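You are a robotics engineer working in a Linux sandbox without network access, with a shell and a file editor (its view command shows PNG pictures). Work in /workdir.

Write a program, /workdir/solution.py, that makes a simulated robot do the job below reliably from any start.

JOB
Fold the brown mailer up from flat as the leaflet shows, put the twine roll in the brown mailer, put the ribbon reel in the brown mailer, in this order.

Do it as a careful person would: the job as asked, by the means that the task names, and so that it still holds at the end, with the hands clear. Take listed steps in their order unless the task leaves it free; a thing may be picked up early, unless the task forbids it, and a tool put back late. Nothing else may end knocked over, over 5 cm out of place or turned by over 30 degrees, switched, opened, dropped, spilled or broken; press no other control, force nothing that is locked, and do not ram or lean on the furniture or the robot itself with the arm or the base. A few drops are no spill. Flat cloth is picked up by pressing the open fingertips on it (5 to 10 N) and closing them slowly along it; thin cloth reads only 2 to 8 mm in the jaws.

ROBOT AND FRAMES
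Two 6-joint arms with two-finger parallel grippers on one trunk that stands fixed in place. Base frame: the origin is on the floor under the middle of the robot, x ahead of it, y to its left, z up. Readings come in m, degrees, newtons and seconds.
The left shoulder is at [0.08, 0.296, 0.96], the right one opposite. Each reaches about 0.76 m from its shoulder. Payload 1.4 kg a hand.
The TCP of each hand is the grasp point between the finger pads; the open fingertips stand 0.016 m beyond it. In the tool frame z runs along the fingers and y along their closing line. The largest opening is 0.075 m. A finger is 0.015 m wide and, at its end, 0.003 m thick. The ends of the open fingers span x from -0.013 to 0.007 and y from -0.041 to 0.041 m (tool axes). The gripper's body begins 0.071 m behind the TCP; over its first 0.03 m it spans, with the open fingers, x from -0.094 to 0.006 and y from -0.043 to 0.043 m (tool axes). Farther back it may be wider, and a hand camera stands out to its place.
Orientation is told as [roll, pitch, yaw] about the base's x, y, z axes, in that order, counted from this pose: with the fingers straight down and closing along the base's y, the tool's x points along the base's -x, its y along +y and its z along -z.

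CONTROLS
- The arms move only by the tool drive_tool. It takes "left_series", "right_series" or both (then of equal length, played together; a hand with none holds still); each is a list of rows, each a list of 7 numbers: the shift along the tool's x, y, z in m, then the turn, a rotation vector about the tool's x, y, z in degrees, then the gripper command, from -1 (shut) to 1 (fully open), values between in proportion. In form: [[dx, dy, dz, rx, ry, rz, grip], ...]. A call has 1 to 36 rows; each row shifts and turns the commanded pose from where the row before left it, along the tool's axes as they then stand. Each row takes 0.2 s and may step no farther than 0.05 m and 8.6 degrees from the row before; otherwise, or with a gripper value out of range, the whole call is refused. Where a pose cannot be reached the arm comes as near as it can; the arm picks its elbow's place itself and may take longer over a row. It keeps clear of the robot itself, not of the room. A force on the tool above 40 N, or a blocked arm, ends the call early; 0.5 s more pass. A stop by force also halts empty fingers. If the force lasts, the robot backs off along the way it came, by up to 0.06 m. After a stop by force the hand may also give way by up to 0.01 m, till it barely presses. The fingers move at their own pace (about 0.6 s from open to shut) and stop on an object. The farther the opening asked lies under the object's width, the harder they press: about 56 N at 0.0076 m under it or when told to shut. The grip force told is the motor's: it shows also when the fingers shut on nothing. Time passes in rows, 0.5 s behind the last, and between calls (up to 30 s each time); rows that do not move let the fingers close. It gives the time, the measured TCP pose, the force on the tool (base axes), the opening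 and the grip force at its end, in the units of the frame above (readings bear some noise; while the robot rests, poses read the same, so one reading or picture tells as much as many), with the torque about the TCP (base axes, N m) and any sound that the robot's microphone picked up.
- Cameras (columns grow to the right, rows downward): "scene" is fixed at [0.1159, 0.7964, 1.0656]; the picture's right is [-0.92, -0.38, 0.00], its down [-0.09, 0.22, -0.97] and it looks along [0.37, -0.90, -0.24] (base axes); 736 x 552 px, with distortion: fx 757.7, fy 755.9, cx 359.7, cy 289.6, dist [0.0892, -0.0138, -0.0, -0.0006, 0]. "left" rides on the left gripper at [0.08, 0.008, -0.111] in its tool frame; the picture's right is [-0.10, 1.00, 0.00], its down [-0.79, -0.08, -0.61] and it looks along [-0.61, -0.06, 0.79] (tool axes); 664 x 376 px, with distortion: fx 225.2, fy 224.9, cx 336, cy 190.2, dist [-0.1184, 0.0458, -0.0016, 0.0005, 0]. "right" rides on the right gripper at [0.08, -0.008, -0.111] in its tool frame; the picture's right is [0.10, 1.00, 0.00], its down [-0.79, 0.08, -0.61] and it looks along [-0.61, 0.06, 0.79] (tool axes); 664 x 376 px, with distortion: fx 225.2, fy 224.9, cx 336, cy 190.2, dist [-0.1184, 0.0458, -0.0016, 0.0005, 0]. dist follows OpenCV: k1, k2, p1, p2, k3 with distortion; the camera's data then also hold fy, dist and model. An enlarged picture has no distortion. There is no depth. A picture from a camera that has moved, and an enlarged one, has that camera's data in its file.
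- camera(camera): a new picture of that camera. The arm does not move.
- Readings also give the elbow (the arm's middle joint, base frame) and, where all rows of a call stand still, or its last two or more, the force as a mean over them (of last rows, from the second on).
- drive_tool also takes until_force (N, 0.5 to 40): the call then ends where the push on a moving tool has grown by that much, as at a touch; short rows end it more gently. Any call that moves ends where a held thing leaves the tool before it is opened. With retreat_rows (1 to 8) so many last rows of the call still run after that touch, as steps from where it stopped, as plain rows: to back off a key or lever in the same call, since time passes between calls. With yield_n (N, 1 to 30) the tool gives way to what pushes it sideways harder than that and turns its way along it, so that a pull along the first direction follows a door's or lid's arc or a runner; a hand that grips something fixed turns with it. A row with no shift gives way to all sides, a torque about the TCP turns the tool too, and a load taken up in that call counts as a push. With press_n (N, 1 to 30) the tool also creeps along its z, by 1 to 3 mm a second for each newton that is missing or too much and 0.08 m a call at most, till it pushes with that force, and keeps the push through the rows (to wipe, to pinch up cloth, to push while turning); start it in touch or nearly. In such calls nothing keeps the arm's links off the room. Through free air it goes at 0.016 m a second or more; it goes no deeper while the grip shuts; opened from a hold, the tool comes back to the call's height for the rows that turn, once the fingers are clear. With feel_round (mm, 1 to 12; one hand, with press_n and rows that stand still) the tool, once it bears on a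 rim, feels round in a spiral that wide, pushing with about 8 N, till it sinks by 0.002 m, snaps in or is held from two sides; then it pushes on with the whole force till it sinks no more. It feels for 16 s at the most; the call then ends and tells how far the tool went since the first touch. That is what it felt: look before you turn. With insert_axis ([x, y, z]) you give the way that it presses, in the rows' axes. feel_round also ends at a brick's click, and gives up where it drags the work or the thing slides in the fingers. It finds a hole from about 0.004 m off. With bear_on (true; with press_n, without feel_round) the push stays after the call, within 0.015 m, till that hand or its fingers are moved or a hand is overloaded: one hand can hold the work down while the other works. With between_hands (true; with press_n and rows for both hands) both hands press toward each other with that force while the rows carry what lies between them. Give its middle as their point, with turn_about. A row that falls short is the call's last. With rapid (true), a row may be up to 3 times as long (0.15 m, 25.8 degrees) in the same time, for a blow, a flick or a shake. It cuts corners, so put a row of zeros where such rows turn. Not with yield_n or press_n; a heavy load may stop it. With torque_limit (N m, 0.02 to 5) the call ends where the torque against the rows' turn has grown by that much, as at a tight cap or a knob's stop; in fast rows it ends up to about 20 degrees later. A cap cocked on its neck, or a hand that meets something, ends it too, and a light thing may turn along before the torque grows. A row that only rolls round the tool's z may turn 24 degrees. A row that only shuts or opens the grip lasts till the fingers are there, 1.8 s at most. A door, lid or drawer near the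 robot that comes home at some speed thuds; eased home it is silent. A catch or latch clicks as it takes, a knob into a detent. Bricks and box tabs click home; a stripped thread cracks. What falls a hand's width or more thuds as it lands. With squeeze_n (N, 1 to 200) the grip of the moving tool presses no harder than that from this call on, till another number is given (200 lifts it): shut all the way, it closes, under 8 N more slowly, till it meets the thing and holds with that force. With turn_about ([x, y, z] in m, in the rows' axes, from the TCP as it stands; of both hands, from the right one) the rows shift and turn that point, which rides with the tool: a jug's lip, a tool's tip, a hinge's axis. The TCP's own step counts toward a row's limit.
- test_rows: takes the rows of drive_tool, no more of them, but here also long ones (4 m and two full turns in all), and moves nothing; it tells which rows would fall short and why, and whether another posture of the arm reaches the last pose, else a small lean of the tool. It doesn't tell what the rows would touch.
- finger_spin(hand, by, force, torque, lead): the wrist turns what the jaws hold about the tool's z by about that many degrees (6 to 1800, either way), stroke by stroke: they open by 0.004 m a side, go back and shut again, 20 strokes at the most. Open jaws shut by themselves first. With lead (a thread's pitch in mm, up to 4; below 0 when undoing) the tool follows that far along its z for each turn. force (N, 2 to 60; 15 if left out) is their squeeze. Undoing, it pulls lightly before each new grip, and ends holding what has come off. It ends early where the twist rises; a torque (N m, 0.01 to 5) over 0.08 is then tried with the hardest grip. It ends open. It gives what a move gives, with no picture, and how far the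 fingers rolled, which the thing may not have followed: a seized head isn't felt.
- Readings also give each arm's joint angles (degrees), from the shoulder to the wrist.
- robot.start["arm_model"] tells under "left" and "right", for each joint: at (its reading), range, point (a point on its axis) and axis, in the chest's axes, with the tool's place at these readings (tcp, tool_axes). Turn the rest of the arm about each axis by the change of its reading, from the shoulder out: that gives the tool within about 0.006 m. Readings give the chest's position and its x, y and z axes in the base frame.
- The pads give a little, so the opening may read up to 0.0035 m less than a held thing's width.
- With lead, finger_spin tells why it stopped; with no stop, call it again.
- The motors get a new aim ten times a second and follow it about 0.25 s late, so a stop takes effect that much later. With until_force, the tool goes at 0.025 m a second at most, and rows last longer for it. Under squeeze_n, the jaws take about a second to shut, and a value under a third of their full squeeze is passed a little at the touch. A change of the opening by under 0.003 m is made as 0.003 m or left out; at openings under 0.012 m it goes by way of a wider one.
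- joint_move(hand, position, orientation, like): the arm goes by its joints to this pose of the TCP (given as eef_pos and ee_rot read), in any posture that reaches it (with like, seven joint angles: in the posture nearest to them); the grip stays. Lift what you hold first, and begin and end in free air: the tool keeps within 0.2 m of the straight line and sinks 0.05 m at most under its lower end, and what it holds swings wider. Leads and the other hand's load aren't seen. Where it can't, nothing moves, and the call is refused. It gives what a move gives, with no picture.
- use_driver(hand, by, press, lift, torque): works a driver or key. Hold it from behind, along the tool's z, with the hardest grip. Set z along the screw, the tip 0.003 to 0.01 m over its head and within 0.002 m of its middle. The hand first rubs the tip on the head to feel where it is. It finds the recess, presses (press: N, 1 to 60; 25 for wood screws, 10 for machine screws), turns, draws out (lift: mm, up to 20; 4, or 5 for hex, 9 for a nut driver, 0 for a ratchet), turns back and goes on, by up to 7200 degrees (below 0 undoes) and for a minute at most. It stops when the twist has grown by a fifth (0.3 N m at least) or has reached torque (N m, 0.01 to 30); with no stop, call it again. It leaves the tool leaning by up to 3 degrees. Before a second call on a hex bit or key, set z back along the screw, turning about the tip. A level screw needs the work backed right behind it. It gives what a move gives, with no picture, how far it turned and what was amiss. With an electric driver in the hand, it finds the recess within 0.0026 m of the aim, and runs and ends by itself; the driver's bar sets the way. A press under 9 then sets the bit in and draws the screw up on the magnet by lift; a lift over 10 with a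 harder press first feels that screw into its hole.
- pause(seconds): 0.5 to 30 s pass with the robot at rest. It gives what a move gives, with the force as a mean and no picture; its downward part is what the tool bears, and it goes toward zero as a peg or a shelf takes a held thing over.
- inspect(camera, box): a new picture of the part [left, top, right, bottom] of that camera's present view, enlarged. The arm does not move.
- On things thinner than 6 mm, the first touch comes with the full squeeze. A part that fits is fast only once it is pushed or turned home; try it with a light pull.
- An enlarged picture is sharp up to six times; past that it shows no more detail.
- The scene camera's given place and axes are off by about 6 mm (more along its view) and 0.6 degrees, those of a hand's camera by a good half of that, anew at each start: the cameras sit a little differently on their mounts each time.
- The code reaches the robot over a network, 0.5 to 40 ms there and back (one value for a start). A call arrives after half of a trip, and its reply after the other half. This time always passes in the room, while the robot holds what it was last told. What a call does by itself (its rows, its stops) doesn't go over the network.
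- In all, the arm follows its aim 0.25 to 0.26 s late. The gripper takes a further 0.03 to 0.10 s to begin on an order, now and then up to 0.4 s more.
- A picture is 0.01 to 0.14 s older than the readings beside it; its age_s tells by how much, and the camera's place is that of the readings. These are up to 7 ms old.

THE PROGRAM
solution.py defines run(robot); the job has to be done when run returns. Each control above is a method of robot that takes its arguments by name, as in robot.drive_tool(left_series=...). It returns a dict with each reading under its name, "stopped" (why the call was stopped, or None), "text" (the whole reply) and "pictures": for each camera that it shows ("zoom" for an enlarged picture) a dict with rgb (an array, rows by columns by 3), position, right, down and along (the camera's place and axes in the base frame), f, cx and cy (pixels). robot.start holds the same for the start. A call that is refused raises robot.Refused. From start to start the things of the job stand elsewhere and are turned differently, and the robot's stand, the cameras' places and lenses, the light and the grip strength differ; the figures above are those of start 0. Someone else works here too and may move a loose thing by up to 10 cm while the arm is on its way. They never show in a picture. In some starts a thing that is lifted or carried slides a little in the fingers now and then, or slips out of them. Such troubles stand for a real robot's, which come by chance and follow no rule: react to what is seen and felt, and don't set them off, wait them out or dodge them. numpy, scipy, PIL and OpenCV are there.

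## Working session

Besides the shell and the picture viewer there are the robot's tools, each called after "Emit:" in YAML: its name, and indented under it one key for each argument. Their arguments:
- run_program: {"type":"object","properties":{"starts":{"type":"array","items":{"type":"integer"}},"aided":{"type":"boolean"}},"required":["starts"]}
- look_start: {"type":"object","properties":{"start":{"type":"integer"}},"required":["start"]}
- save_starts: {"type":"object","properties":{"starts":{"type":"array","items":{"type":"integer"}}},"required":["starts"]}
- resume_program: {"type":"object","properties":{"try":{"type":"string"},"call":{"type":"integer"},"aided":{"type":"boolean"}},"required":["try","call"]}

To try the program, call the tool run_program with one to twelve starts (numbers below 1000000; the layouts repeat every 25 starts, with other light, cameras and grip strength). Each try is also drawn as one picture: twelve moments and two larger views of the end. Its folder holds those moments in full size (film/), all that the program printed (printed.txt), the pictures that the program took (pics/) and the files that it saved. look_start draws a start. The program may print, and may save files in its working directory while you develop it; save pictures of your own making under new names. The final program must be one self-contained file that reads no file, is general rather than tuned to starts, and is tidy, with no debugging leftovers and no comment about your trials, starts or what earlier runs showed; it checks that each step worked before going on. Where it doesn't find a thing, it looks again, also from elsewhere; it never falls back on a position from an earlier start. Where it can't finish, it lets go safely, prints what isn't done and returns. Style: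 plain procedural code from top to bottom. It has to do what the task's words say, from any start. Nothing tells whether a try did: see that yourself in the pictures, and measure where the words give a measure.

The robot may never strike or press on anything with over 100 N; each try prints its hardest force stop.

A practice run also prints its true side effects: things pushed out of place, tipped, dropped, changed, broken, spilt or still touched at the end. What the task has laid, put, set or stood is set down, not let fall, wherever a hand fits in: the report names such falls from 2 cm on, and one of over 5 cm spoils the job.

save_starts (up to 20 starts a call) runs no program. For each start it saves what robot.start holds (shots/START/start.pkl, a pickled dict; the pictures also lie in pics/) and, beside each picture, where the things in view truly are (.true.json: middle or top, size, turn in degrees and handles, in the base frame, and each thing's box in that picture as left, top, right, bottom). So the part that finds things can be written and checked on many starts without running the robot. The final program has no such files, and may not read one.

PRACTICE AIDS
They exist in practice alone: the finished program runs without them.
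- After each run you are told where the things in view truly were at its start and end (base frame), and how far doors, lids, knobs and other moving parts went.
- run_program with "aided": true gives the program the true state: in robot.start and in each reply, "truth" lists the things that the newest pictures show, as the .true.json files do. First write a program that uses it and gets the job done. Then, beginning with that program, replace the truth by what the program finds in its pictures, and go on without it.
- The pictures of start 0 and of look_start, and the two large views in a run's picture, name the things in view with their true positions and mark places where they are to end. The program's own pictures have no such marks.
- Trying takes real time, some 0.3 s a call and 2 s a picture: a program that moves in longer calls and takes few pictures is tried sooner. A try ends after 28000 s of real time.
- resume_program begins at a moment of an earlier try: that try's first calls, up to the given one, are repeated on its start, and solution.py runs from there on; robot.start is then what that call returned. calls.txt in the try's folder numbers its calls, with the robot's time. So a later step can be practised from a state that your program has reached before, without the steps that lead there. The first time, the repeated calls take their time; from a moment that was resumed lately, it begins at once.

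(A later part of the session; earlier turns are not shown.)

```bash
cd /workdir && cat src/a_core.py
```

```text
import cv2
import numpy as np
from scipy.optimize import least_squares
from scipy.spatial.transform import Rotation

TABLE = 0.74
HANDS = ('left', 'right')
SIDE = {'left': -1, 'right': 1}
OTHER = {'left': 'right', 'right': 'left'}
DOWN = np.diag([-1., 1., -1.])
JOINTS = [0, 1, 3, 4, 5, 6]
STIFFNESS = np.array([80., 80., 80., 10., 10., 10.])
S = {}


# ---------------------------------------------------------------- geometry

def A(*v):
    return np.array(v, float)


def rot(x=0., y=0., z=0.):
    return cv2.Rodrigues(np.radians(A(x, y, z)))[0]


def rotvec(R):
    return np.degrees(Rotation.from_matrix(R).as_rotvec())


def wrap(a):
    return (a + 180) % 360 - 180


def sin(a):
    return np.sin(np.radians(a))


def cos(a):
    return np.cos(np.radians(a))


def unit(v):
    return v / (np.linalg.norm(v, axis=-1, keepdims=True) + 1e-12)


def flat_pose(x, y, yaw):
    return rot(z=yaw), A(x, y, TABLE)


def yaw_of(X):
    return np.degrees(np.arctan2(X[0][1, 0], X[0][0, 0]))


def stance(az=0., tilt=0., lean=0., flip=False):
    """Tool axes: closing along the y of a frame turned by az, fingers tilted toward that y,
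    wrist leaning to the camera's side, which is that frame's -x (+x if flipped)."""
    return rot(z=az) @ rot(x=tilt) @ rot(z=180 * flip) @ rot(y=-lean) @ DOWN


# ---------------------------------------------------------------- arms

def setup(robot):
    start = robot.start
    S.update(robot=robot, last=start, arm={}, cmd={}, grip={}, offset={}, mount={}, cast={}, unsure=set(HANDS))
    C, c = np.array(start['chest axes']).T, np.array(start['chest position'])
    for h in HANDS:
        m = start['arm_model'][h]
        S['arm'][h] = dict(at=np.array(m['at'])[JOINTS], range=np.array(m['range'])[JOINTS],
                           point=np.array(m['point'])[JOINTS] @ C.T + c,
                           axis=unit(np.array(m['axis'])[JOINTS] @ C.T), p=C @ m['tcp'] + c,
                           R=Rotation.from_matrix(C @ np.array(m['tool_axes']).T).as_matrix())
        S['cmd'][h] = reading(h)
        S['grip'][h] = min(width(h), 75.)
        S['offset'][h], S['mount'][h] = np.zeros(6), np.zeros(6)
    S['mount']['scene'] = np.zeros(6)


def reading(h):
    turn = Rotation.from_euler('xyz', S['last'][h + '_ee_rot'], degrees=True).as_matrix()
    return np.array(S['last'][h + '_eef_pos']), turn @ DOWN


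def joints(h):
    return np.array(S['last'][h + '_joint angles'])[JOINTS]


def width(h):
    return S['last'][h + '_width'] * 1000


def forward(h, q):
    """TCP place and axes, and each joint's point and axis."""
    m = S['arm'][h]
    R, t, points, axes = np.eye(3), np.zeros(3), [], []
    for a, p, d in zip(m['axis'], m['point'], np.radians(q - m['at'])):
        points.append(R @ p + t)
        axes.append(R @ a)
        Q = cv2.Rodrigues(a * d)[0]
        t, R = t + R @ (p - Q @ p), R @ Q
    return R @ m['p'] + t, R @ m['R'], np.array(points), np.array(axes)


def inverse(h, p, R):
    """Joint angles for a pose, and the degrees left to the nearest limit."""
    m, s = S['arm'][h], SIDE[h]
    d = p - m['point'][0]
    q = A(s * np.degrees(np.arctan2(d[1], d[0])), 40, 90, 50, 90, 0)
    D = forward(h, q)[1].T @ R
    q[5] = s * np.degrees(np.arctan2(D[1, 0] - D[0, 1], D[0, 0] + D[1, 1]))
    for _ in range(40):
        P, Q, points, axes = forward(h, q)
        e = np.r_[p - P, 0.2 * cv2.Rodrigues(R @ Q.T)[0].ravel()]
        if np.linalg.norm(e) < 1e-4:
            break
        J = np.vstack([np.cross(axes, P - points).T, 0.2 * axes.T])
        step = np.degrees(J.T @ np.linalg.solve(J @ J.T + 1e-4 * np.eye(6), e))
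        q += step * min(1, 25 / np.abs(step).max())
    q = wrap(q)
    margin = min(np.minimum(q - m['range'][:, 0], m['range'][:, 1] - q).min(), q[2] - 30)
    return q, margin if np.linalg.norm(e) < 1e-3 else -99


def shifted(h, q, pose, dq):
    """The pose, reached at joint angles q, after they have changed by dq."""
    (p0, R0), (p1, R1) = forward(h, q)[:2], forward(h, q + dq)[:2]
    return pose[0] + p1 - p0, R1 @ R0.T @ pose[1]


def true_pose(h):
    return shifted(h, joints(h), reading(h), S['offset'][h])


def command(h, p, R, push=None, at=None):
    """What to order so that the TCP truly stands at (p, R) while pushing with a force at a point."""
    q = inverse(h, p, R)[0]
    dq = -S['offset'][h]
    if push is not None:
        points, axes = forward(h, q)[2:]
        dq = dq + np.degrees(np.cross(axes, at - points) @ push / STIFFNESS)
    return shifted(h, q, (p, R), dq)


def rows_for(h, way, step, turn):
    (p, R), rows = S['cmd'][h], []
    for q, Q, opening in way:
        spin = rotvec(R.T @ Q)
        n = int(max(1, np.ceil(np.linalg.norm(q - p) / step - 1e-6), np.ceil(np.linalg.norm(spin) / turn)))
        for grip in np.linspace(S['grip'][h], S['grip'][h] if opening is None else opening, n + 1)[1:]:
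            rows.append([float(x) for x in (*(R.T @ (q - p) / n), *(spin / n), grip / 37.5 - 1)])
            R = R @ rot(*(spin / n))
        p, R, S['grip'][h] = q, Q, grip
    S['cmd'][h] = p, R
    return rows


def drive(ways, step=0.03, turn=8, still=0, **options):
    """Run the hands through their waypoints (place, axes, opening in mm). False if cut short."""
    series = {h: rows_for(h, way, step, turn) for h, way in ways.items()}
    n = max(len(rows) for rows in series.values()) + still
    for h, rows in series.items():
        rows += [[0, 0, 0, 0, 0, 0, float(S['grip'][h] / 37.5 - 1)]] * (n - len(rows))
    for i in range(0, n, 36):
        reply = S['robot'].drive_tool(**{h + '_series': rows[i:i + 36] for h, rows in series.items()}, **options)
        S['last'] = reply
        if reply['stopped'] or 'short by' in reply['text']:
            print('CUT', str(reply['stopped'])[:70], [l[:200] for l in reply['text'].split('\n') if 'short' in l])  # DEV
            if S.get('loud'): print(reply['text'])  # DEV
            for h in HANDS if reply['stopped'] else series:
                S['cmd'][h] = reading(h)
                S['unsure'].add(h)
            if reply['stopped'] and S.get('pin') and S['pin'][0] not in series:
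                go(*S['pin'])
            return False
    return True


def go(h, *way, **options):
    return drive({h: way}, **options)


def set_grip(h, opening, **options):
    return go(h, (*S['cmd'][h], opening), **options)


def jump(h, p, R):
    """A move by the joints, which also makes the commanded pose known again."""
    angles = Rotation.from_matrix(R @ DOWN).as_euler('xyz', degrees=True)
    try:
        S['last'] = S['robot'].joint_move(hand=h, position=[float(x) for x in p],
                                          orientation=[float(x) for x in angles])
    except S['robot'].Refused as e:
        print('REFUSED', e)  # DEV
        return False
    S['cmd'][h] = np.array(p), R
    S['unsure'].discard(h)
    return True


def swing(h, p, R, opening=None):
    """Waypoints through free air on which the joints turn evenly."""
    p0, R0 = S['cmd'][h]
    q0, q1 = inverse(h, p0, R0)[0], inverse(h, p, R)[0]
    n = int(max(np.abs(q1 - q0).max() / 6, np.linalg.norm(p - p0) / 0.035)) + 1
    way = [(p0 + (p - p0) * k / n, forward(h, q0 + (q1 - q0) * k / n)[1], opening) for k in range(1, n)]
    return way + [(p, R, opening)]


def home(h):
    return A(0.33, -0.33 * SIDE[h], 0.97), DOWN
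```

```bash
cd /workdir && cat src/b_vis.py src/c_cal.py
```

```text
# ---------------------------------------------------------------- the blank

THICK = 0.003


def make_blank():
    """Panels in mm: u along the box, v toward the lid. Each has its parent, hinge and outline."""
    ear = [(85, 54.4), (127.6, 54.6), (131.3, 58.5), (131.3, 86.5), (106.6, 100.5), (85, 102.2)]
    wing = [(77, 107), (83.9, 108.2), (91.4, 111.7), (99.5, 118.5), (107.6, 128.1), (120.1, 148.7),
            (120, 180.8), (77, 196.6)]
    outer = [(88.2, -51.5), (94, -52.7), (141.3, -52.7), (141.3, 52.7), (94, 52.7), (88.2, 51.5)]
    top = [(141.3, -48.8), (148.2, -48.4), (148.2, 48.4), (141.3, 48.8)]
    inner = [(148.2, -48.4), (197.8, -45.6), (197.8, -10), (200.6, -8), (200.6, 8), (197.8, 10),
             (197.8, 45.6), (148.2, 48.4)]

    def both(half):
        return half + [(-u, v) for u, v in half[::-1] if u]

    parts = {
        'base': (None, (0, 0), (1, 0), both([(88.2, -51.5), (88.2, 51.5)])),
        'front': ('base', (0, -51.5), (-1, 0),
                  both([(0, -93.2), (5.5, -94.6), (9.6, -98.6), (10.9, -104), (85, -104), (85, -51.5)])),
        'back': ('base', (0, 51.5), (1, 0), both([(84.8, 51.5), (84.8, 104.5)])),
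        'lid': ('back', (0, 104.5), (1, 0), both([(77, 104.5), (77, 204.5)])),
        'tuck': ('lid', (0, 204.5), (1, 0),
                 both([(72, 204.5), (72, 228), (70.6, 236.1), (65.8, 243.4), (58.6, 248), (50.6, 249.7)]))}
    for h, s in SIDE.items():
        for name, parent, hinge, shape in (
                ('front ear', 'front', 85, [(u, -v) for u, v in ear]), ('back ear', 'back', 85, ear),
                ('wing', 'lid', 77, wing), ('outer', 'base', 88.2, outer),
                ('top', h + ' outer', 141.3, top), ('inner', h + ' top', 148.2, inner)):
            parts[h + ' ' + name] = parent, (s * hinge, 0), (0, -s), [(s * u, v) for u, v in shape]
    blank = {}
    for name, (parent, point, axis, shape) in parts.items():
        shape = np.array(shape, float)
        if cv2.contourArea(shape.astype(np.float32), True) < 0:
            shape = shape[::-1]
        loops = [shape]
        if name == 'base':
            loops += [A([-1, 1], [1, 1], [1, -1], [-1, -1]) * [2.35, 10.85] + [u, 0] for u in (-81.2, 81.2)]
        loops = [np.c_[loop / 1000, np.full(len(loop), THICK / 2)] for loop in loops]
        points, tangents = [], []
        for loop in loops:
            for a, b in zip(loop, np.roll(loop, -1, 0)):
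                n = max(1, round(np.linalg.norm(b - a) / 0.004))
                points += [a + (b - a) * (i + 0.5) / n for i in range(n)]
                tangents += [unit(b - a)] * n
        blank[name] = dict(parent=parent, point=A(*point, THICK * 500) / 1000, axis=A(*axis, 0), loops=loops,
                           points=np.array(points), tangents=np.array(tangents),
                           chain=blank[parent]['chain'] + [name] if parent else [])
    return blank


BLANK = make_blank()


def panels(X, folds):
    """The pose of every panel, from the base's pose and the folds in degrees."""
    T = {'base': X}
    for name, p in BLANK.items():
        if p['parent']:
            R, t = T[p['parent']]
            Q = rot(*(p['axis'] * folds.get(name, 0.)))
            T[name] = R @ Q, t + R @ (p['point'] - Q @ p['point'])
    return T


# ---------------------------------------------------------------- pictures

def camera_pose(pic):
    return np.stack([pic['right'], pic['down'], pic['along']], 1), np.array(pic['position'])


def corrected(pic, offset, mount):
    """Where the camera of a picture stood, given the arm's joint offsets and the mount's error."""
    R, t = pic['told']
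    if pic['camera'] in HANDS:
        q, (p, Q), _ = pic['arms'][pic['camera']]
        p1, Q1 = shifted(pic['camera'], q, (p, Q), offset)
        R, t = Q1 @ Q.T @ R, p1 + Q1 @ Q.T @ (t - p)
    return R @ rot(*mount[3:]), t + R @ mount[:3] / 1000


def place_camera(pic):
    R, pic['position'] = corrected(pic, S['offset'].get(pic['camera']), S['mount'][pic['camera']])
    pic['right'], pic['down'], pic['along'] = R.T
    return pic


def project(pic, P):
    P = np.atleast_2d(P) - pic['position']
    z = P @ pic['along']
    x, y = P @ pic['right'] / z, P @ pic['down'] / z
    k1, k2, p1, p2 = pic.get('dist', np.zeros(5))[:4]
    r2 = x * x + y * y
    g = 1 + k1 * r2 + k2 * r2 * r2
    x, y = x * g + 2 * p1 * x * y + p2 * (r2 + 2 * x * x), y * g + p1 * (r2 + 2 * y * y) + 2 * p2 * x * y
    return np.stack([pic['f'] * x + pic['cx'], pic.get('fy', pic['f']) * y + pic['cy']], 1)


def in_view(pic, P, margin=0):
    d = np.atleast_2d(P) - pic['position']
    z, q, size = d @ pic['along'], project(pic, P), A(*pic['rgb'].shape[1::-1])
    return ((z > 0.02) & (np.linalg.norm(d, axis=1) < 2.4 * z)
            & np.all((q > margin) & (q < size - 1 - margin), 1))


def sample(image, q):
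    q = np.asarray(q, np.float32)
    grid = q.reshape(q.shape[0], -1, 2)
    return cv2.remap(image, grid[..., 0], grid[..., 1], cv2.INTER_LINEAR,
                     borderMode=cv2.BORDER_REPLICATE).reshape(q.shape[:-1])


def pixels(pic, P):
    """Fixed-point pixels for drawing; what lies beside or behind the camera goes far out of the picture."""
    d = P - pic['position']
    z = d @ pic['along']
    ahead = np.linalg.norm(d - z[:, None] * pic['along'], axis=1) / 2.3 + 1e-3
    return np.round(project(pic, P + np.maximum(ahead - z, 0)[:, None] * pic['along']) * 8).astype(np.int32)


def hand_parts(opening):
    """The hand as convex lumps, in the tool's axes."""
    def block(xs, ys, zs):
        return [(x, y, z) for x in xs for y in ys for z in zs]

    parts = [block((-96, 8), (-48, 48), (-60, -84)), block((-78, -10), (-34, 34), (-84, -200)),
             block((-20, 90), (-6, 6), (-112, -128))]
    for s in (-1, 1):
        levels = [block(xs, (s * opening / 2, s * (opening / 2 + thick)), (z,)) for xs, thick, z in (
            ((-10, 1), 3, 16), ((-33, 4), 14, -15), ((-50, 5), 20, -26), ((-92, 7), 30, -41), ((-92, 7), 30, -60))]
        parts += [a + b for a, b in zip(levels, levels[1:])]
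    return [np.array(part, float) / 1000 for part in parts]


def robot_mask(pic):
    """Where the robot may hide the table."""
    mask = np.zeros(pic['rgb'].shape[:2], np.uint8)
    cube = A(*[(x, y, z) for x in (-1, 1) for y in (-1, 1) for z in (-1, 1)])
    for h, (q, pose, opening) in pic['arms'].items():
        p, R = shifted(h, q, pose, S['offset'][h])
        parts = [part @ R.T + p for part in hand_parts(opening)]
        if h == pic['camera']:
            parts = parts[:2] + parts[3:]
        else:
            points = forward(h, q + S['offset'][h])[2]
            parts += [np.r_[a + 0.032 * cube, b + 0.032 * cube] for a, b in zip(points[1:], points[2:])]
            parts.append((A(0.09, 0, -0.12) + 0.018 * cube) @ R.T + p)
        for part in parts:
            if ((part - pic['position']) @ pic['along']).max() > 0.01:
                cv2.fillConvexPoly(mask, cv2.convexHull(pixels(pic, part)), 1, shift=3)
    spare = int(min(pic['f'] * (0.03 if pic['camera'] in HANDS else 0.006), 30))
    return cv2.dilate(mask, np.ones((2 * spare + 1,) * 2)).astype(np.float32)


def read_colours(pic):
    image = cv2.GaussianBlur(pic['rgb'].astype(np.float32), (0, 0), 0.8)
    L, cast = np.log(image + 3), np.float32(S['cast'].get(pic['camera'], (0, 0)))
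    pic['red'], pic['yellow'] = L[..., 0] - L[..., 1] - cast[0], L[..., 1] - L[..., 2] - cast[1]
    pic['light'] = image.mean(2)
    pic['warm'] = pic['red'] + pic['yellow']
    pic['card'] = np.clip((pic['warm'] + 0.02) / 0.38, 0, 1) * np.clip((0.45 - pic['red']) / 0.18, 0, 1)


def develop(pic, camera):
    pic = {k: np.array(v) if isinstance(v, list) else v for k, v in pic.items()}
    pic.update(camera=camera, told=camera_pose(pic), arms={h: (joints(h), reading(h), width(h)) for h in HANDS})
    place_camera(pic)
    read_colours(pic)
    pic['robot'] = robot_mask(pic)
    return pic


def wait(seconds):
    S['last'] = S['robot'].pause(seconds=seconds)


def look(camera):
    """A picture, taken once the camera's arm has come to rest."""
    for _ in range(4 if camera in HANDS else 0):
        before = reading(camera)[0]
        wait(0.5)
        if np.linalg.norm(reading(camera)[0] - before) < 0.0005:
            break
    reply = S['robot'].camera(camera=camera)
    S['truth'] = reply.get('truth')  # DEV
    return develop(reply['pictures'][camera], camera)


# ---------------------------------------------------------------- fitting the mailer to pictures

def silhouette(pic, T):
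    mask = np.zeros(pic['rgb'].shape[:2], np.uint8)
    for name, (R, t) in T.items():
        loops = [(a[:, None] + (np.roll(a, -1, 0) - a)[:, None] * np.arange(4)[:, None] / 4).reshape(-1, 3)
                 for a in BLANK[name]['loops']]
        for face in (-THICK / 2, THICK / 2):
            cv2.fillPoly(mask, [pixels(pic, (a + A(0, 0, face)) @ R.T + t) for a in loops], 1, shift=3)
    return mask.astype(np.float32)


def find_edges(pic, T, reach):
    """Points of the model's outline, with the card's edge found near each, its normal and its panel."""
    P = np.vstack([BLANK[n]['points'] @ R.T + t for n, (R, t) in T.items()])
    along = np.vstack([BLANK[n]['tangents'] @ R.T for n, (R, t) in T.items()])
    face = np.vstack([np.tile(R[:, 2], (len(BLANK[n]['points']), 1)) for n, (R, t) in T.items()])
    names = np.concatenate([[n] * len(BLANK[n]['points']) for n in T])
    outward = unit(np.cross(along, P - pic['position']))
    outward *= np.sign(np.sum(outward * np.cross(along, face), 1))[:, None]
    P = P + face * np.sign(np.sum(outward * face, 1))[:, None] * THICK / 2
    ok = in_view(pic, P, 4)
    q = np.where(ok[:, None], project(pic, P), 0)
    t = unit(project(pic, P + 1e-4 * along) - q)
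    n = project(pic, P + 1e-4 * outward) - q
    n = unit(n - t * np.sum(n * t, 1)[:, None])
    mask = silhouette(pic, T)
    ok &= (sample(mask, q + 2.5 * n) < 0.3) & (sample(mask, q + 4 * n) < 0.3) & (sample(mask, q - 2 * n) > 0.5)
    P, q, n, t, names = P[ok], q[ok], n[ok], t[ok], names[ok]
    if not len(P):
        return P, q, n, names, names
    due = names[sample(pic['robot'], q) < 0.5]
    k = 8
    s = np.arange(-reach - k / 2, reach + k / 2 + 0.1, 0.5)
    line = q[:, None] + s[:, None] * n[:, None]
    profile = sum(sample(pic['card'], line + j * t[:, None]) for j in (-1.5, 0, 1.5)) / 3
    total, i = np.cumsum(np.c_[np.zeros(len(P)), profile], 1), np.arange(k, len(s) - k)
    drop = ((total[:, i] - total[:, i - k]) - (total[:, i + k + 1] - total[:, i + 1])) / k
    drop[:, :] *= sample(pic['robot'], line[:, i]) < 0.5
    best = i[np.argmax(drop * (1 - 0.3 * (s[i] / reach) ** 2), 1)]
    window = profile[np.arange(len(P))[:, None], best[:, None] + np.arange(-k, k + 1)]
    high, low = window[:, :3].mean(1), window[:, -3:].mean(1)
    part = np.clip((window - low[:, None]) / np.maximum(high - low, 0.05)[:, None], 0, 1)
    edge = q + (s[best] + 0.5 * (part.sum(1) - k - 0.5))[:, None] * n
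    ok = (drop[np.arange(len(P)), best - k] > 0.35) & (high > 0.55)
    ok &= np.all((edge > 4) & (edge < A(*mask.shape[::-1]) - 5), 1)
    return P[ok], edge[ok], n[ok], names[ok], due


def fit(pics, X, folds, loose, spread, reaches=(24, 24, 16, 10, 6, 4, 3, 3)):
    """Fit the pose and the loose folds ({name: degrees of doubt}) to the card's outline.
    spread is the doubt about the pose: three shifts in mm and three turns in degrees."""
    folds, names = dict(folds), list(loose)
    prior = np.r_[A(*spread[:3]) / 1000, np.radians([*spread[3:], *loose.values()])] ** -2.
    moved = np.zeros(len(prior))
    for reach in reaches:
        T, rows, gaps, found, due = panels(X, folds), [], [], [], []
        for pic in pics:
            scale = max(1, pic['f'] / 400)
            P, edge, n, panel, wanted = find_edges(pic, T, int(np.ceil(reach * scale ** (1 if reach > 4 else 0.5))))
            q = project(pic, P)
            G = np.stack([np.sum((project(pic, P + 1e-5 * d) - q) * n, 1) / 1e-5 for d in np.eye(3)], 1)
            J = np.c_[G, np.cross(P - X[1], G), np.zeros((len(P), len(names)))]
            for j, name in enumerate(names):
                R, t = T[name]
                arm = np.cross(R @ BLANK[name]['axis'], P - R @ BLANK[name]['point'] - t)
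                J[:, 6 + j] = np.sum(arm * G, 1) * np.isin(panel, [c for c in BLANK if name in BLANK[c]['chain']])
            rows.append(J / scale)
            gaps.append(np.sum((edge - q) * n, 1) / scale)
            found.append(panel)
            due.append(wanted)
        J, gap, noise, d = np.vstack(rows), np.concatenate(gaps), max(0.6, reach / 6), np.zeros(len(prior))
        for k in range(8):
            w = (1 + ((gap - J @ d) / (noise * (3 if k < 2 else 1))) ** 2) ** (-1. if k < 5 else -2.) / (3 * noise) ** 2
            H = J.T @ (J * w[:, None]) + np.diag(prior)
            d = np.linalg.solve(H, J.T @ (w * gap) - moved * prior)
        moved += d
        X = rot(*np.degrees(d[3:6])) @ X[0], X[1] + d[:3]
        for j, name in enumerate(names):
            folds[name] = folds.get(name, 0.) + np.degrees(d[6 + j])
    found, due, cov = np.concatenate(found)[np.abs(gap - J @ d) < 1.5], np.concatenate(due), np.linalg.inv(H)
    return dict(X=X, folds=folds, cov=cov, hits=len(found), share=len(found) / max(len(due), 1),
                doubt={name: np.degrees(cov[6 + j, 6 + j] ** 0.5) for j, name in enumerate(names)},
                found={name: int(np.sum(found == name)) for name in BLANK},
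                due={name: int(np.sum(due == name)) for name in BLANK})


CELL = 0.004
GRID = np.stack(np.meshgrid(np.arange(0.1, 0.9, CELL), np.arange(-0.6, 0.7, CELL), indexing='ij'), 2)


def from_above(pic, layer, height):
    """A layer of the picture as it lies on a level plane, and which cells are in plain view."""
    P = np.c_[GRID.reshape(-1, 2), np.full(GRID[..., 0].size, TABLE + height)]
    q = project(pic, P).reshape(GRID.shape)
    return sample(layer, q), in_view(pic, P, 2).reshape(GRID.shape[:2]) & (sample(pic['robot'], q) < 0.5)


def search_flat(pic, yaws):
    """Likely poses of the flat blank anywhere on the table, the best first."""
    card, seen = from_above(pic, 2 * pic['card'] - 1, THICK)
    card, found = np.pad(np.where(seen, card, 0).astype(np.float32), 70), []
    for yaw in yaws:
        shape = np.zeros((141, 141), np.uint8)
        for p in BLANK.values():
            corners = (p['loops'][0] @ rot(z=yaw).T)[:, 1::-1] / CELL + 70
            cv2.fillPoly(shape, [np.round(corners * 8).astype(np.int32)], 1, shift=3)
        pattern = 2 * shape.astype(np.float32) - cv2.dilate(shape, np.ones((11, 11)))
        score = cv2.matchTemplate(card, pattern, cv2.TM_CCORR)
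        cell = np.unravel_index(np.argmax(score), score.shape)
        found.append((score[cell], yaw, cell))
    found.sort(reverse=True)
    return [flat_pose(*GRID[cell], yaw) for i, (_, yaw, cell) in enumerate(found)
            if all(abs(wrap(yaw - better[1])) > 6 for better in found[:i])][:4]


def learn_cast(pic, T):
    """The camera's colour cast, from the known colour of the card."""
    card = (cv2.erode(silhouette(pic, T), np.ones((9, 9))) > 0) & (pic['robot'] < 0.5)
    if pic['camera'] not in S['cast'] and card.sum() > 2000:
        S['cast'][pic['camera']] = np.median(pic['red'][card]) - 0.16, np.median(pic['yellow'][card]) - 0.27


# ---------------------------------------------------------------- calibration on the flat blank

VIEWS = ((0, 0, 0), (0, -22, 12), (0, 20, 25), (0, 48, 0), (30, 40, 10), (50, 15, 0), (90, -10, 0), (90, -25, 20),
         (80, 0, 25), (45, -10, 20), (0, -5, 28), (-35, 15, 10))
FREE = (20, 20, 20, 5, 5, 5)


def retire(h):
    p, R = S['cmd'][h]
    if p[2] < 0.9:
        go(h, (A(p[0], p[1], min(p[2] + 0.1, 0.92)), R, None), step=0.045)
    if not go(h, *swing(h, *home(h)), step=0.045):
        jump(h, *home(h))


def view_pose(h, target, R, distance=0.26):
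    """A pose with these axes from which the hand's camera sees the target, fingers well above the table."""
    sight = R @ A(-0.35, 0, 0.94)
    p = target - distance * sight - R @ A(0.08, 0, -0.111)
    lowest = min((part @ R.T + p)[:, 2].min() for part in hand_parts(0))
    return p + sight / sight[2] * max(0, TABLE + 0.085 - lowest), R


def sight_flat(pic, near=None):
    """The flat blank's pose as this picture alone tells it."""
    yaws = range(0, 360, 4) if near is None else yaw_of(near) + np.arange(-12, 13, 4)
    for X in search_flat(pic, yaws) + ([] if near is None else [near]):
        F = fit([pic], X, {}, {}, FREE)
        if F['hits'] > 90 and F['share'] > 0.75:
            learn_cast(pic, panels(F['X'], {}))
            return F
    return None


def find_flat():
    """The flat blank's pose to within a few centimetres."""
    for h in (None, 'right', 'left'):
        if h:
            jump(h, *view_pose(h, A(0.48, 0, TABLE), DOWN, 0.33))
        found = [sight_flat(look(c)) for c in ([h] if h else ['scene'])]
        if h:
            retire(h)
        if found[0]:
            return flat_pose(*found[0]['X'][1][:2], yaw_of(found[0]['X']))
    return None


def solve_errors(views, X):
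    """Joint offsets, camera mounts and the blank's pose that best explain all views of it."""
    weights = [np.linalg.inv(np.linalg.cholesky(F['cov'] + play(pic, F))) for pic, F in views]

    def unpack(x):
        return (dict(left=x[0:6], right=x[6:12]), dict(left=x[12:18], right=x[18:24], scene=x[24:30]),
                flat_pose(X[1][0] + x[30] / 1000, X[1][1] + x[31] / 1000, yaw_of(X) + x[32]))

    def misfit(x):
        offset, mount, (R, t) = unpack(x)
        out = []
        for (pic, F), weight in zip(views, weights):
            Rc, tc = corrected(pic, offset.get(pic['camera']), mount[pic['camera']])
            Rp, tp = camera_pose(pic)
            Q = Rp @ Rc.T
            out.append(weight @ np.r_[tp + Q @ (t - tc) - F['X'][1], np.radians(rotvec(Q @ R @ F['X'][0].T))])
        prior = np.r_[[0.7, 0.7, 1.5, 2.5, 2.5, 2.5] * 2, [3.5, 3.5, 5, 0.4, 0.4, 0.4] * 2, 6, 6, 10, 0.7, 0.7, 0.7,
                      50, 50, 10]
        return np.r_[np.concatenate(out), x / prior]

    solution = least_squares(misfit, np.zeros(33), loss='soft_l1', f_scale=2.5)
    S['offset'], S['mount'], S['X'] = unpack(solution.x)
    return np.sqrt(np.mean(solution.fun[:-33].reshape(-1, 6) ** 2, 1))


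def play(pic, F):
    """How much a camera's place wavers from view to view, as a doubt about what it sees."""
    d = F['X'][1] - pic['position']
    lever = np.eye(6)
    lever[:3, 3:] = np.cross(np.eye(3), d).T
    return lever @ np.diag(np.r_[[0.0008] * 3, np.radians([0.12] * 3)] ** 2) @ lever.T


def calibrate():
    X = find_flat()
    if X is None:
        return False
    first = look('scene')
    views = [(first, sight_flat(first, X))]
    target = X[1] + X[0] @ A(0, 0.05, 0)
    target = np.clip(target, [0.42, -0.08, 0], [0.5, 0.08, 1])
    for h in HANDS:
        s = SIDE[h]
        for az, tilt, lean in VIEWS:
            poses = [view_pose(h, target - k * A(0.02, 0.02 * s, 0), stance(s * az, s * tilt, lean)) for k in range(5)]
            poses = [pose for pose in poses if inverse(h, *pose)[1] > 8]
            if poses and go(h, *swing(h, *poses[0], 0), step=0.045):
                pic = look(h)
                views.append((pic, sight_flat(pic, X)))
        retire(h)
    last = look('scene')
    views.append((last, sight_flat(last, X)))
    if views[0][1] and views[-1][1] and np.linalg.norm(views[0][1]['X'][1] - views[-1][1]['X'][1]) > 0.004:
        return False
    views = [view for view in views if view[1]]
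    misfit = solve_errors(views, X)
    print('misfit', misfit, len(views))  # DEV
    return all(sum(pic['camera'] == h and m < 3 for (pic, F), m in zip(views, misfit)) >= 5 for h in HANDS)
```

```bash
cd /workdir && cat src/d_fold.py
```

```text
# ---------------------------------------------------------------- working on the mailer

FLAPS = {'base': (0, 0, 0, 0), 'front': (0, -51.5, 0, 52.5), 'back': (0, 51.5, 180, 53), 'tuck': (0, 204.5, 180, 45.2),
         'right inner': (148.2, 0, 90, 51), 'left inner': (-148.2, 0, -90, 51),
         'right outer': (88.2, 0, 90, 53), 'left outer': (-88.2, 0, -90, 53)}


def frame(flap, X=None):
    """Axes on the table under a flap's crease: x along the crease, y away from the flap."""
    R, t = X or S['X']
    u, v, turn, _ = FLAPS[flap]
    return R @ rot(z=turn), t + R @ A(u, v, 0) / 1000


def tool_pose(F, place, R, tip):
    R = F[0] @ R
    return F[1] + (F[0] @ A(*place) - R @ A(*tip)) / 1000, R


def aim(h, F, place, R, tip=(-4, 0, 16), opening=None, push=None):
    """The waypoint that brings a point of the hand to a place in the frame F (both in mm)."""
    p, R = tool_pose(F, place, R, tip)
    if inverse(h, p, R)[1] < 0: print('  !! reach', h, np.round(inverse(h, p, R)[0]))  # DEV
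    force = None if push is None else F[0] @ A(*push)
    return (*command(h, p, R, force, p + R @ A(*tip) / 1000), opening)


def tip_place(h, F, tip=(-4, 0, 16)):
    p, R = true_pose(h)
    return F[0].T @ ((p - F[1]) * 1000 + R @ A(*tip))


def toe(lean):
    """The lowest point along the fingertip's width."""
    return np.interp(lean, (-6, 6), (-10, 1))


def approach(h, waypoint, height=0.88):
    """Through free air to a waypoint, keeping the TCP above a height until right over it."""
    p, R, opening = waypoint
    p0, R0 = S['cmd'][h]
    over = A(*p[:2], max(height, p[2]))
    if p0[2] < height - 0.002:
        go(h, (A(*p0[:2], height), R0, None), step=0.045)
    go(h, *swing(h, over, R, opening), step=0.04)
    if h in S['unsure']:
        jump(h, over, R)
    return go(h, waypoint, step=0.04)


def margin(h, F, poses):
    return min(inverse(h, *tool_pose(F, place, R, (-4, 0, 16)))[1] for place, R in poses)


def crack(h, flap, along, lean, flip, press=20, squeeze=15):
    """Start a crease: one finger pins the card behind it while the other squeezes the flap's edge up."""
    F, inside = frame(flap), 75 - FLAPS[flap][3] - 6

    def point(z, tilt, opening, **more):
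        return aim(h, F, (along, inside + 1.5, z), stance(0, tilt, lean, flip),
                   (toe(lean), (1 - 2 * flip) * (opening / 2 + 1.5), 16), **more)

    go(h, point(45, 3.5, 75)[:2] + (75,), point(12, 3.5, 75), still=1)
    go(h, point(3, 3.5, 75, push=(0, 0, -3)), step=0.004)
    go(h, point(3, 3.5, 75, push=(0, 0, -press)), step=0.012, still=1)
    rep('press', h, F, (toe(lean), (1 - 2 * flip) * 39, 16))  # DEV
    set_grip(h, 0, squeeze_n=squeeze, still=1)
    w = width(h)
    if w > 45:
        go(h, *[point(3, -t, w - 0.1 * t, push=(0, 0, -press)) for t in np.linspace(-3.5, 29, 8)[1:]], step=0.05)
        rep(f'top {w:.1f} {width(h):.1f}', h, F, (toe(lean), (1 - 2 * flip) * w / 2, 16))  # DEV
        go(h, point(3, -29, w - 3, push=(0, 0, -6))[:2] + (75,), still=1)
    go(h, point(40, -10, 75)[:2] + (75,), point(80, 0, 75))
    rep('cracked')  # DEV
    return w > 45


def pinch(h, flap, along, lean, flip):
    """Close the fingers on a flap that stands ajar, which brings it upright. Gives the tips' height on it."""
    F, length, angle = frame(flap), FLAPS[flap][3], S['folds'][flap]
    depth = min(26, length * sin(angle) - 1.5)
    z, edge = 1.5 + length * sin(angle) - depth, -length * cos(angle)
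    face = edge + depth * cos(angle) / sin(angle)
    R, tip, gap = stance(0, 0, lean, flip), (toe(lean), 0, 16), min(abs(face - edge) + 26, 75)

    def point(y, z, opening, **more):
        return aim(h, F, (along, y, z), R, tip, opening, **more)

    middle, height = (edge + face) / 2, length + 1.5 - depth
    go(h, point(middle, 80, gap), point(middle, z + 10, gap), still=1)
    go(h, point(middle, z, gap, push=(0, 0, -2 * (z < 5))), step=0.005, still=1)
    rep('around', h, F, tip)  # DEV
    for opening in np.arange(gap - 10, 11.9, -5):
        a = max(min(angle, 180 - angle), np.degrees(np.arctan2(depth + 3, opening)))
        y = middle if a <= angle or angle > 90 else opening / 2 - length * cos(a)
        step = point(y, 1.5 + length * sin(a) - depth, opening, push=(0, 0, -2 * (angle < 60)))
        go(h, step, step=0.008, squeeze_n=30)
        if S.get('loud'): rep(f'   {width(h):.1f}', h, F, tip)  # DEV
    go(h, *[step[:2] + (0,)] * 2, point(0, height, 0, push=(0, 0, -1.5)), step=0.008, still=1)
    rep(f'scooped {width(h):.1f}', h, F, tip)  # DEV
    set_grip(h, 0, squeeze_n=200, still=1)
    rep(f'pinched {width(h):.1f}', h, F, tip)  # DEV
    return height if 1 < width(h) < 5 else None


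def between(X, goal, share):
    turn = wrap(yaw_of(goal) - yaw_of(X))
    return flat_pose(*(X[1] + share * (goal[1] - X[1]))[:2], yaw_of(X) + share * turn)


def held_wall(h, grasp, X, angle, height, **more):
    """The waypoint that holds the pinched front wall at an angle."""
    along, lean, flip = grasp
    place = along, -height * cos(angle), 1.5 + (height - 1.5) * sin(angle)
    return aim(h, frame('front', X), place, stance(0, 90 - angle, lean, flip), (toe(lean), 0, 16), **more)


def drag(h, grasp, height, goal):
    way = [held_wall(h, grasp, between(S['X'], goal, share), 90, height, push=(0, 0, -1.5))
           for share in np.linspace(0, 1, 9)[1:]]
    done = go(h, *way, step=0.012, turn=4, still=2)
    S['X'] = goal
    rep(f'dragged {width(h):.1f}', h, frame('front'))  # DEV
    return done


def let_go(h, grasp, height, rest):
    """Open the fingers while following the front wall back to where it rests."""
    along, lean, flip = grasp
    F, R, tip = frame('front'), stance(0, 0, lean, flip), (toe(lean), 0, 16)
    y, z = -(height + 52) / 2 * cos(rest), max(12, height * sin(rest))
    go(h, aim(h, F, (along, y, z), R, tip, 50), step=0.012, still=1)
    go(h, aim(h, F, (along, y, 85), R, tip))
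    rep('let go')  # DEV


def hold(h, F, place, R, press=20):
    """Pin the mailer's floor with the closed fingertips. It stays pinned until unhold."""
    x, y = place
    approach(h, aim(h, F, A(x, y, 3) - R[:, 2] * 75 / -R[2, 2], R, opening=0))
    go(h, aim(h, F, (x, y, 12), R), step=0.02, still=1)
    go(h, aim(h, F, (x, y, 3), R, push=(0, 0, -3)), step=0.004)
    S['pin'] = h, aim(h, F, (x, y, 3), R, push=(0, 0, -press))
    go(*S['pin'], step=0.012, still=1)
    rep('hold', h, F)  # DEV
    S['off'] = aim(h, F, (x, y, 3), R), aim(h, F, (x, y, 10), R), aim(h, F, A(x, y, 3) - R[:, 2] * 75 / -R[2, 2], R)


def unhold():
    h, S['pin'] = S['pin'][0], None
    go(h, *S['off'][:2], step=0.012)
    go(h, S['off'][2])


def wall_arc(h, F, along, R, angles, force=1.):
    """Waypoints of a fingertip that pushes a wall up from outside."""
    way = []
    for a in angles:
        normal = A(0, sin(a), cos(a))
        place = A(along, -40 * cos(a), 1.5 + 40 * sin(a)) - 3 * normal
        way.append(aim(h, F, place, R, push=normal * force * (0.033 * a + 0.8)))
    return way


def overfold(h, flap, along, R, start):
    """Bend a wall well past upright, hold it there and let it come back slowly."""
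    F = frame(flap)
    for a in np.arange(start, 131, 20):  # DEV
        go(h, *wall_arc(h, F, along, R, [a]), step=0.008); rep(f'  arc {a}', h, F)  # DEV
    go(h, *wall_arc(h, F, along, R, [140]), *wall_arc(h, F, along, R, [142], 1.5), step=0.008)
    rep('over', h, F)  # DEV
    wait(30)
    rep('held', h, F)  # DEV
    way = [w for a in range(135, 60, -10) for w in wall_arc(h, F, along, R, [a], max(0, (a - 90) / 60))]
    go(h, *way, step=0.008)
    go(h, aim(h, F, (along, -60, 60), R))
    rep('back', h, F)  # DEV


def natural(h, F, place, tilt, lean=0., az=0.):
    """Of the two ways round, the tool's axes that are easier to reach."""
    return max((stance(az, tilt, lean, flip) for flip in (False, True)), key=lambda R: margin(h, F, [(place, R)]))


def raise_front(h):
    F = frame('front')
    along = 22 * np.sign(-F[0][0, 0])
    hold(OTHER[h], F, (along, 65), natural(OTHER[h], F, (along, 65, 3), -35))
    R, a = natural(h, F, (along, -30, 20), 48), S['folds']['front']
    approach(h, aim(h, F, (along, -80, 50), R, opening=0))
    go(h, aim(h, F, (along, -62, 8 + a / 4), R), *wall_arc(h, F, along, R, [a - 10], 0), step=0.015)
    overfold(h, 'front', along, R, a)
    unhold()


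def raise_back(h):
    F = frame('back')
    hold(OTHER[h], F, (0, 54), natural(OTHER[h], F, (0, 54, 3), -32))
    R = natural(h, F, (0, -150, 20), 55)
    approach(h, aim(h, F, (0, -225, 40), R, opening=0))
    go(h, aim(h, F, (0, -215, 10), R), still=1)
    go(h, aim(h, F, (0, -212, 2.5), R, push=(0, 0, -0.5)), step=0.004)
    for y, z in ((-188, 4), (-172, 22), (-150, 65), (-110, 120), (-60, 100), (-25, 55)):
        go(h, aim(h, F, (0, y, z), R), step=0.01); rep(f'  plough {y},{z}', h, F)
    overfold(h, 'back', 0, R, 70)
    unhold()


def choose_grasp(hands, goal):
    """The hand, its grasp on the front wall and the farthest share of the way to the goal that it can drag."""
    best = -99, None
    for share in (1, 0.75, 0.5, 0.25):
        for h in hands:
            for along in (-55, -28, 28, 55):
                for lean in (0, 15):
                    for flip in (False, True):
                        R = stance(0, 0, lean, flip)
                        m = min(margin(h, frame('front', between(S['X'], goal, k)), [((along, -25, 85), R)])
                                for k in (0, share / 2, share))
                        best = max(best, (min(m, 20) - lean / 5 - abs(along) / 20, (h, (along, lean, flip), share)),
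                                   key=lambda option: option[0])
        if best[0] > 0:
            break
    return best[1]


def upright():
    """Axes under the floor's middle: x toward the lid, y toward the mailer's left."""
    return S['X'][0] @ rot(z=90), S['X'][1]


def pin_floor(h, away=35):
    s = SIDE[h]
    hold(h, upright(), (-5, -s * away), stance(90 * s, -8 * s, 25))


def clamp_ears(h, press=20):
    """Pinch both ears of one end and draw them down to the floor, which keeps both long walls upright."""
    F, R, tip = frame(h + ' outer'), stance(0, 0, 36, h == 'left'), (1, 0, 16)

    def point(y, z, opening, force=0.):
        return aim(h, F, (8 * SIDE[h], y, z), R, tip, opening, (0, 0, -force))

    approach(h, point(-2, 75, 40))
    go(h, point(-2, 22, 40), step=0.015, still=1)
    go(h, point(4, 22, 10), step=0.003)
    go(h, point(4, 22, 0), squeeze_n=7, still=3)
    rep(f'  on ears w{width(h):.1f}', h, F, tip)  # DEV
    for z, force in ((14, 2), (5, 4), (3, 10)):
        go(h, point(4, z, 0, force), step=0.008)
        rep(f'  ears {z} w{width(h):.1f}', h, F, tip)  # DEV
    S['pin'] = h, point(4, 3, 0, press)
    go(*S['pin'], step=0.012, still=1)
    go(*S['pin'], squeeze_n=200, still=1)
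    rep(f'clamp ears w{width(h):.1f}', h, F, tip)  # DEV
    S['off'] = point(4, 5, 0), point(2, 10, 36), point(0, 80, 36)


def fold_ear(h, end, begin=0, goal=132):
    """Push an ear round with a fingertip from the side. end is 1 for the back ear, -1 for the front one."""
    F, s = upright(), SIDE[h]
    R = stance(0, 55 * s, 35) if end > 0 else stance(0, 48 * s, 12)

    def point(a, force=0., r=36, z=24):
        push = force * (0.3 + a / 110) * A(-end * cos(a), s * sin(a), 0)
        return aim(h, F, (end * (54 - r * sin(a)), -s * (85 + r * cos(a)), z), R, push=push)

    start = A(end * (54 - 36 * sin(begin) + 36 * cos(begin)), -s * (85 + 36 * cos(begin) + 30 * sin(begin)), 24)
    approach(h, aim(h, F, start + A(0, -s * 50, 40), R, opening=0))
    go(h, aim(h, F, start, R), step=0.015)
    rep('  start', h, F)  # DEV
    for a in [a for a in (0, 30, 60, 90, 110) if a > begin - 20] + [goal]:
        go(h, point(a, 1), step=0.008)
        rep(f'  ear {a}', h, F)  # DEV
    wait(10)
    rep('  held', h, F)  # DEV
    go(h, *[point(a) for a in (105, 80, 55)], step=0.008)
    go(h, aim(h, F, (end * 30, -s * 165, 55), R))
    rep('ear done', h, F)  # DEV


def straighten(h, end):
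    """Push the back (1) or front (-1) wall past upright from outside, and ease off."""
    F, s = upright(), SIDE[h]
    R = stance(0, 55 * s, 4 if end > 0 else 8)
    approach(h, aim(h, F, (end * 90, -s * 165, 70), R, opening=0), 0.83)
    go(h, aim(h, F, (end * 85, -s * 72, 34), R), step=0.02)
    go(h, aim(h, F, (end * 55, -s * 72, 34), R, push=(-end * 2.5, 0, 0)), step=0.008, still=1)
    rep('  upright', h, F)  # DEV
    go(h, aim(h, F, (end * 75, -s * 72, 34), R), step=0.005)
    go(h, aim(h, F, (end * 90, -s * 165, 70), R))
    rep('straight', h, F)  # DEV


def side_point(h, finger, y, z, tilt, opening, *push):
    """The waypoint that brings the tip of the inner (1) or outer (-1) finger to a place beside a side wall."""
    flip, lean = h == 'left', 28
    tip = toe(lean), finger * (1 - 2 * flip) * opening / 2, 16
    return aim(h, frame(h + ' outer'), (-8 * SIDE[h], y, z), stance(0, tilt, lean, flip), tip, opening, (0, *push) if push else None)


def side_way(h, finger, points, **options):
    for args in points:
        go(h, side_point(h, finger, *args), step=0.006, turn=4)
        rep(f'  {args[:2]} w{width(h):.0f}', h, frame(h + ' outer'), (1, finger * (1 - 2 * (h == 'left')) * width(h) / 2, 16))  # DEV


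def roll_top(h, cover=6):
    """Slide the jaws over the inner wall as far as the wall's narrow top, and bend the crease behind that."""
    F, flip, lean = frame(h + ' outer'), h == 'left', 26
    go(h, side_point(h, -1, -125, 12, 52, 36), still=1)
    go(h, side_point(h, -1, -120, 2.5, 52, 36), step=0.004)
    side_way(h, -1, ((-101, 2.5, 52, 36), (-96, 24, 52, 36, 0, 0.7), (-76, 32, 50, 30, 0.6, 0.6)))

    def point(outer, tilt, opening, extra=0., force=0.):
        crease = A(0, -53.1 * cos(outer), 1.5 + 53.1 * sin(outer))
        place = crease + (6.9 - cover + extra) * A(0, -sin(tilt), cos(tilt)) - 1.5 * A(0, cos(tilt), sin(tilt))
        tip = toe(lean), -(1 - 2 * flip) * max(opening, 3) / 2, 16
        return aim(h, F, place, stance(0, tilt, lean, flip), tip, opening, force * A(0, sin(outer), cos(outer)))

    def radial():
        p = tip_place(h, F, (toe(lean), -(1 - 2 * flip) * (width(h) / 2 - 1.5), 16))
        return np.hypot(p[1], p[2] - 1.5)

    extra = 0
    for opening in (24, 14, 14):
        go(h, point(32, 50, opening, extra, 1), step=0.006, still=1)
        print('radial', round(radial(), 1), round(extra, 1))  # DEV
        rep(f'  deep w{width(h):.1f}', h, F, (1, -width(h) / 2, 16))  # DEV
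        extra += np.clip(0.8 * (60 - cover - radial()), -4, 4)
    go(h, point(32, 50, 0, extra, 1), squeeze_n=30, still=2)
    rep(f'  clamped w{width(h):.1f} r{radial():.1f}', h, F, (1, 0, 16))  # DEV
    for outer, tilt in ((27, 35), (22, 20), (17, 5), (12, -8), (10, -18)):
        go(h, point(outer, tilt, 0, extra, -1), step=0.006, turn=4)
        rep(f'  roll {outer, tilt} w{width(h):.1f}', h, F, (1, 0, 16))  # DEV
    wait(3); rep('  waited')
    go(h, point(12, 5, 0, extra, -0.3), turn=6)
    go(h, aim(h, F, (0, -55, 25), stance(0, 10, lean, flip), (1, 0, 16), 30), step=0.008, still=1)
    go(h, aim(h, F, (0, -68, 80), stance(0, 10, lean, flip), (1, 0, 16), 30), step=0.02)
    rep('rolled', h, F)  # DEV


def close_side(h):
    F, flip = frame(h + ' outer'), h == 'left'
    go(h, side_point(h, -1, -85, 60, 50, 75), side_point(h, -1, -80, 12, 50, 75), still=1)
    go(h, side_point(h, -1, -75, 3, 50, 75), step=0.004)
    side_way(h, -1, ((-52, 3, 50, 75, 1, 0), (-46, 15, 50, 75, 1.2, 1.5), (-36, 28, 53, 75, 1.8, 1.5), (-22, 37, 58, 75, 2.3, 1)))
    extra = np.zeros(2)
    for z, tilt, opening, forward_push, down in ((39, 58, 75, 2.2, 0), (38, 56, 52, 2, 0), (37, 38, 44, 1.4, 0.5), (36, 19, 35, 0.9, 1.3),
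                                                 (34, 0, 27, 0.6, 2), (24, 0, 26, 0.6, 4), (14, 0, 25, 0.6, 5), (14, 0, 18, 0.6, 4)):
        go(h, side_point(h, -1, -2, z, tilt, opening, forward_push + extra[0], extra[1] - down), step=0.006, turn=4)
        tip = 1, -(1 - 2 * flip) * width(h) / 2, 16
        extra += np.clip(0.12 * (A(-2, z) - tip_place(h, F, tip)[1:]), -0.6, 0.6)
        rep(f'  {z, tilt} w{width(h):.0f} x{extra}', h, F, tip)  # DEV
    R = stance(0, 0, 28, flip)

    def down(force, z=14, **options):
        go(h, aim(h, F, (-8 * SIDE[h], 3.5, z), R, (1, 0, 16), 0, (0, 0, -force)), still=2, step=0.012, **options)
        rep(f'  down {force} {options} {width(h):.1f} g{S["last"][h+"_grip_force"]}', h, F)  # DEV

    down(4, squeeze_n=12); mark('squeezed')
    down(10, squeeze_n=20); down(18)
    look('scene'); look(h)
    down(0)
    go(h, aim(h, F, (-8 * SIDE[h], 3.5, 16), R, (1, 0, 16), 30), still=2); rep(f'  open', h, F)
    go(h, aim(h, F, (-8 * SIDE[h], 3.5, 90), R, (1, 0, 16), 30), step=0.015); rep(f'  up', h, F)
```

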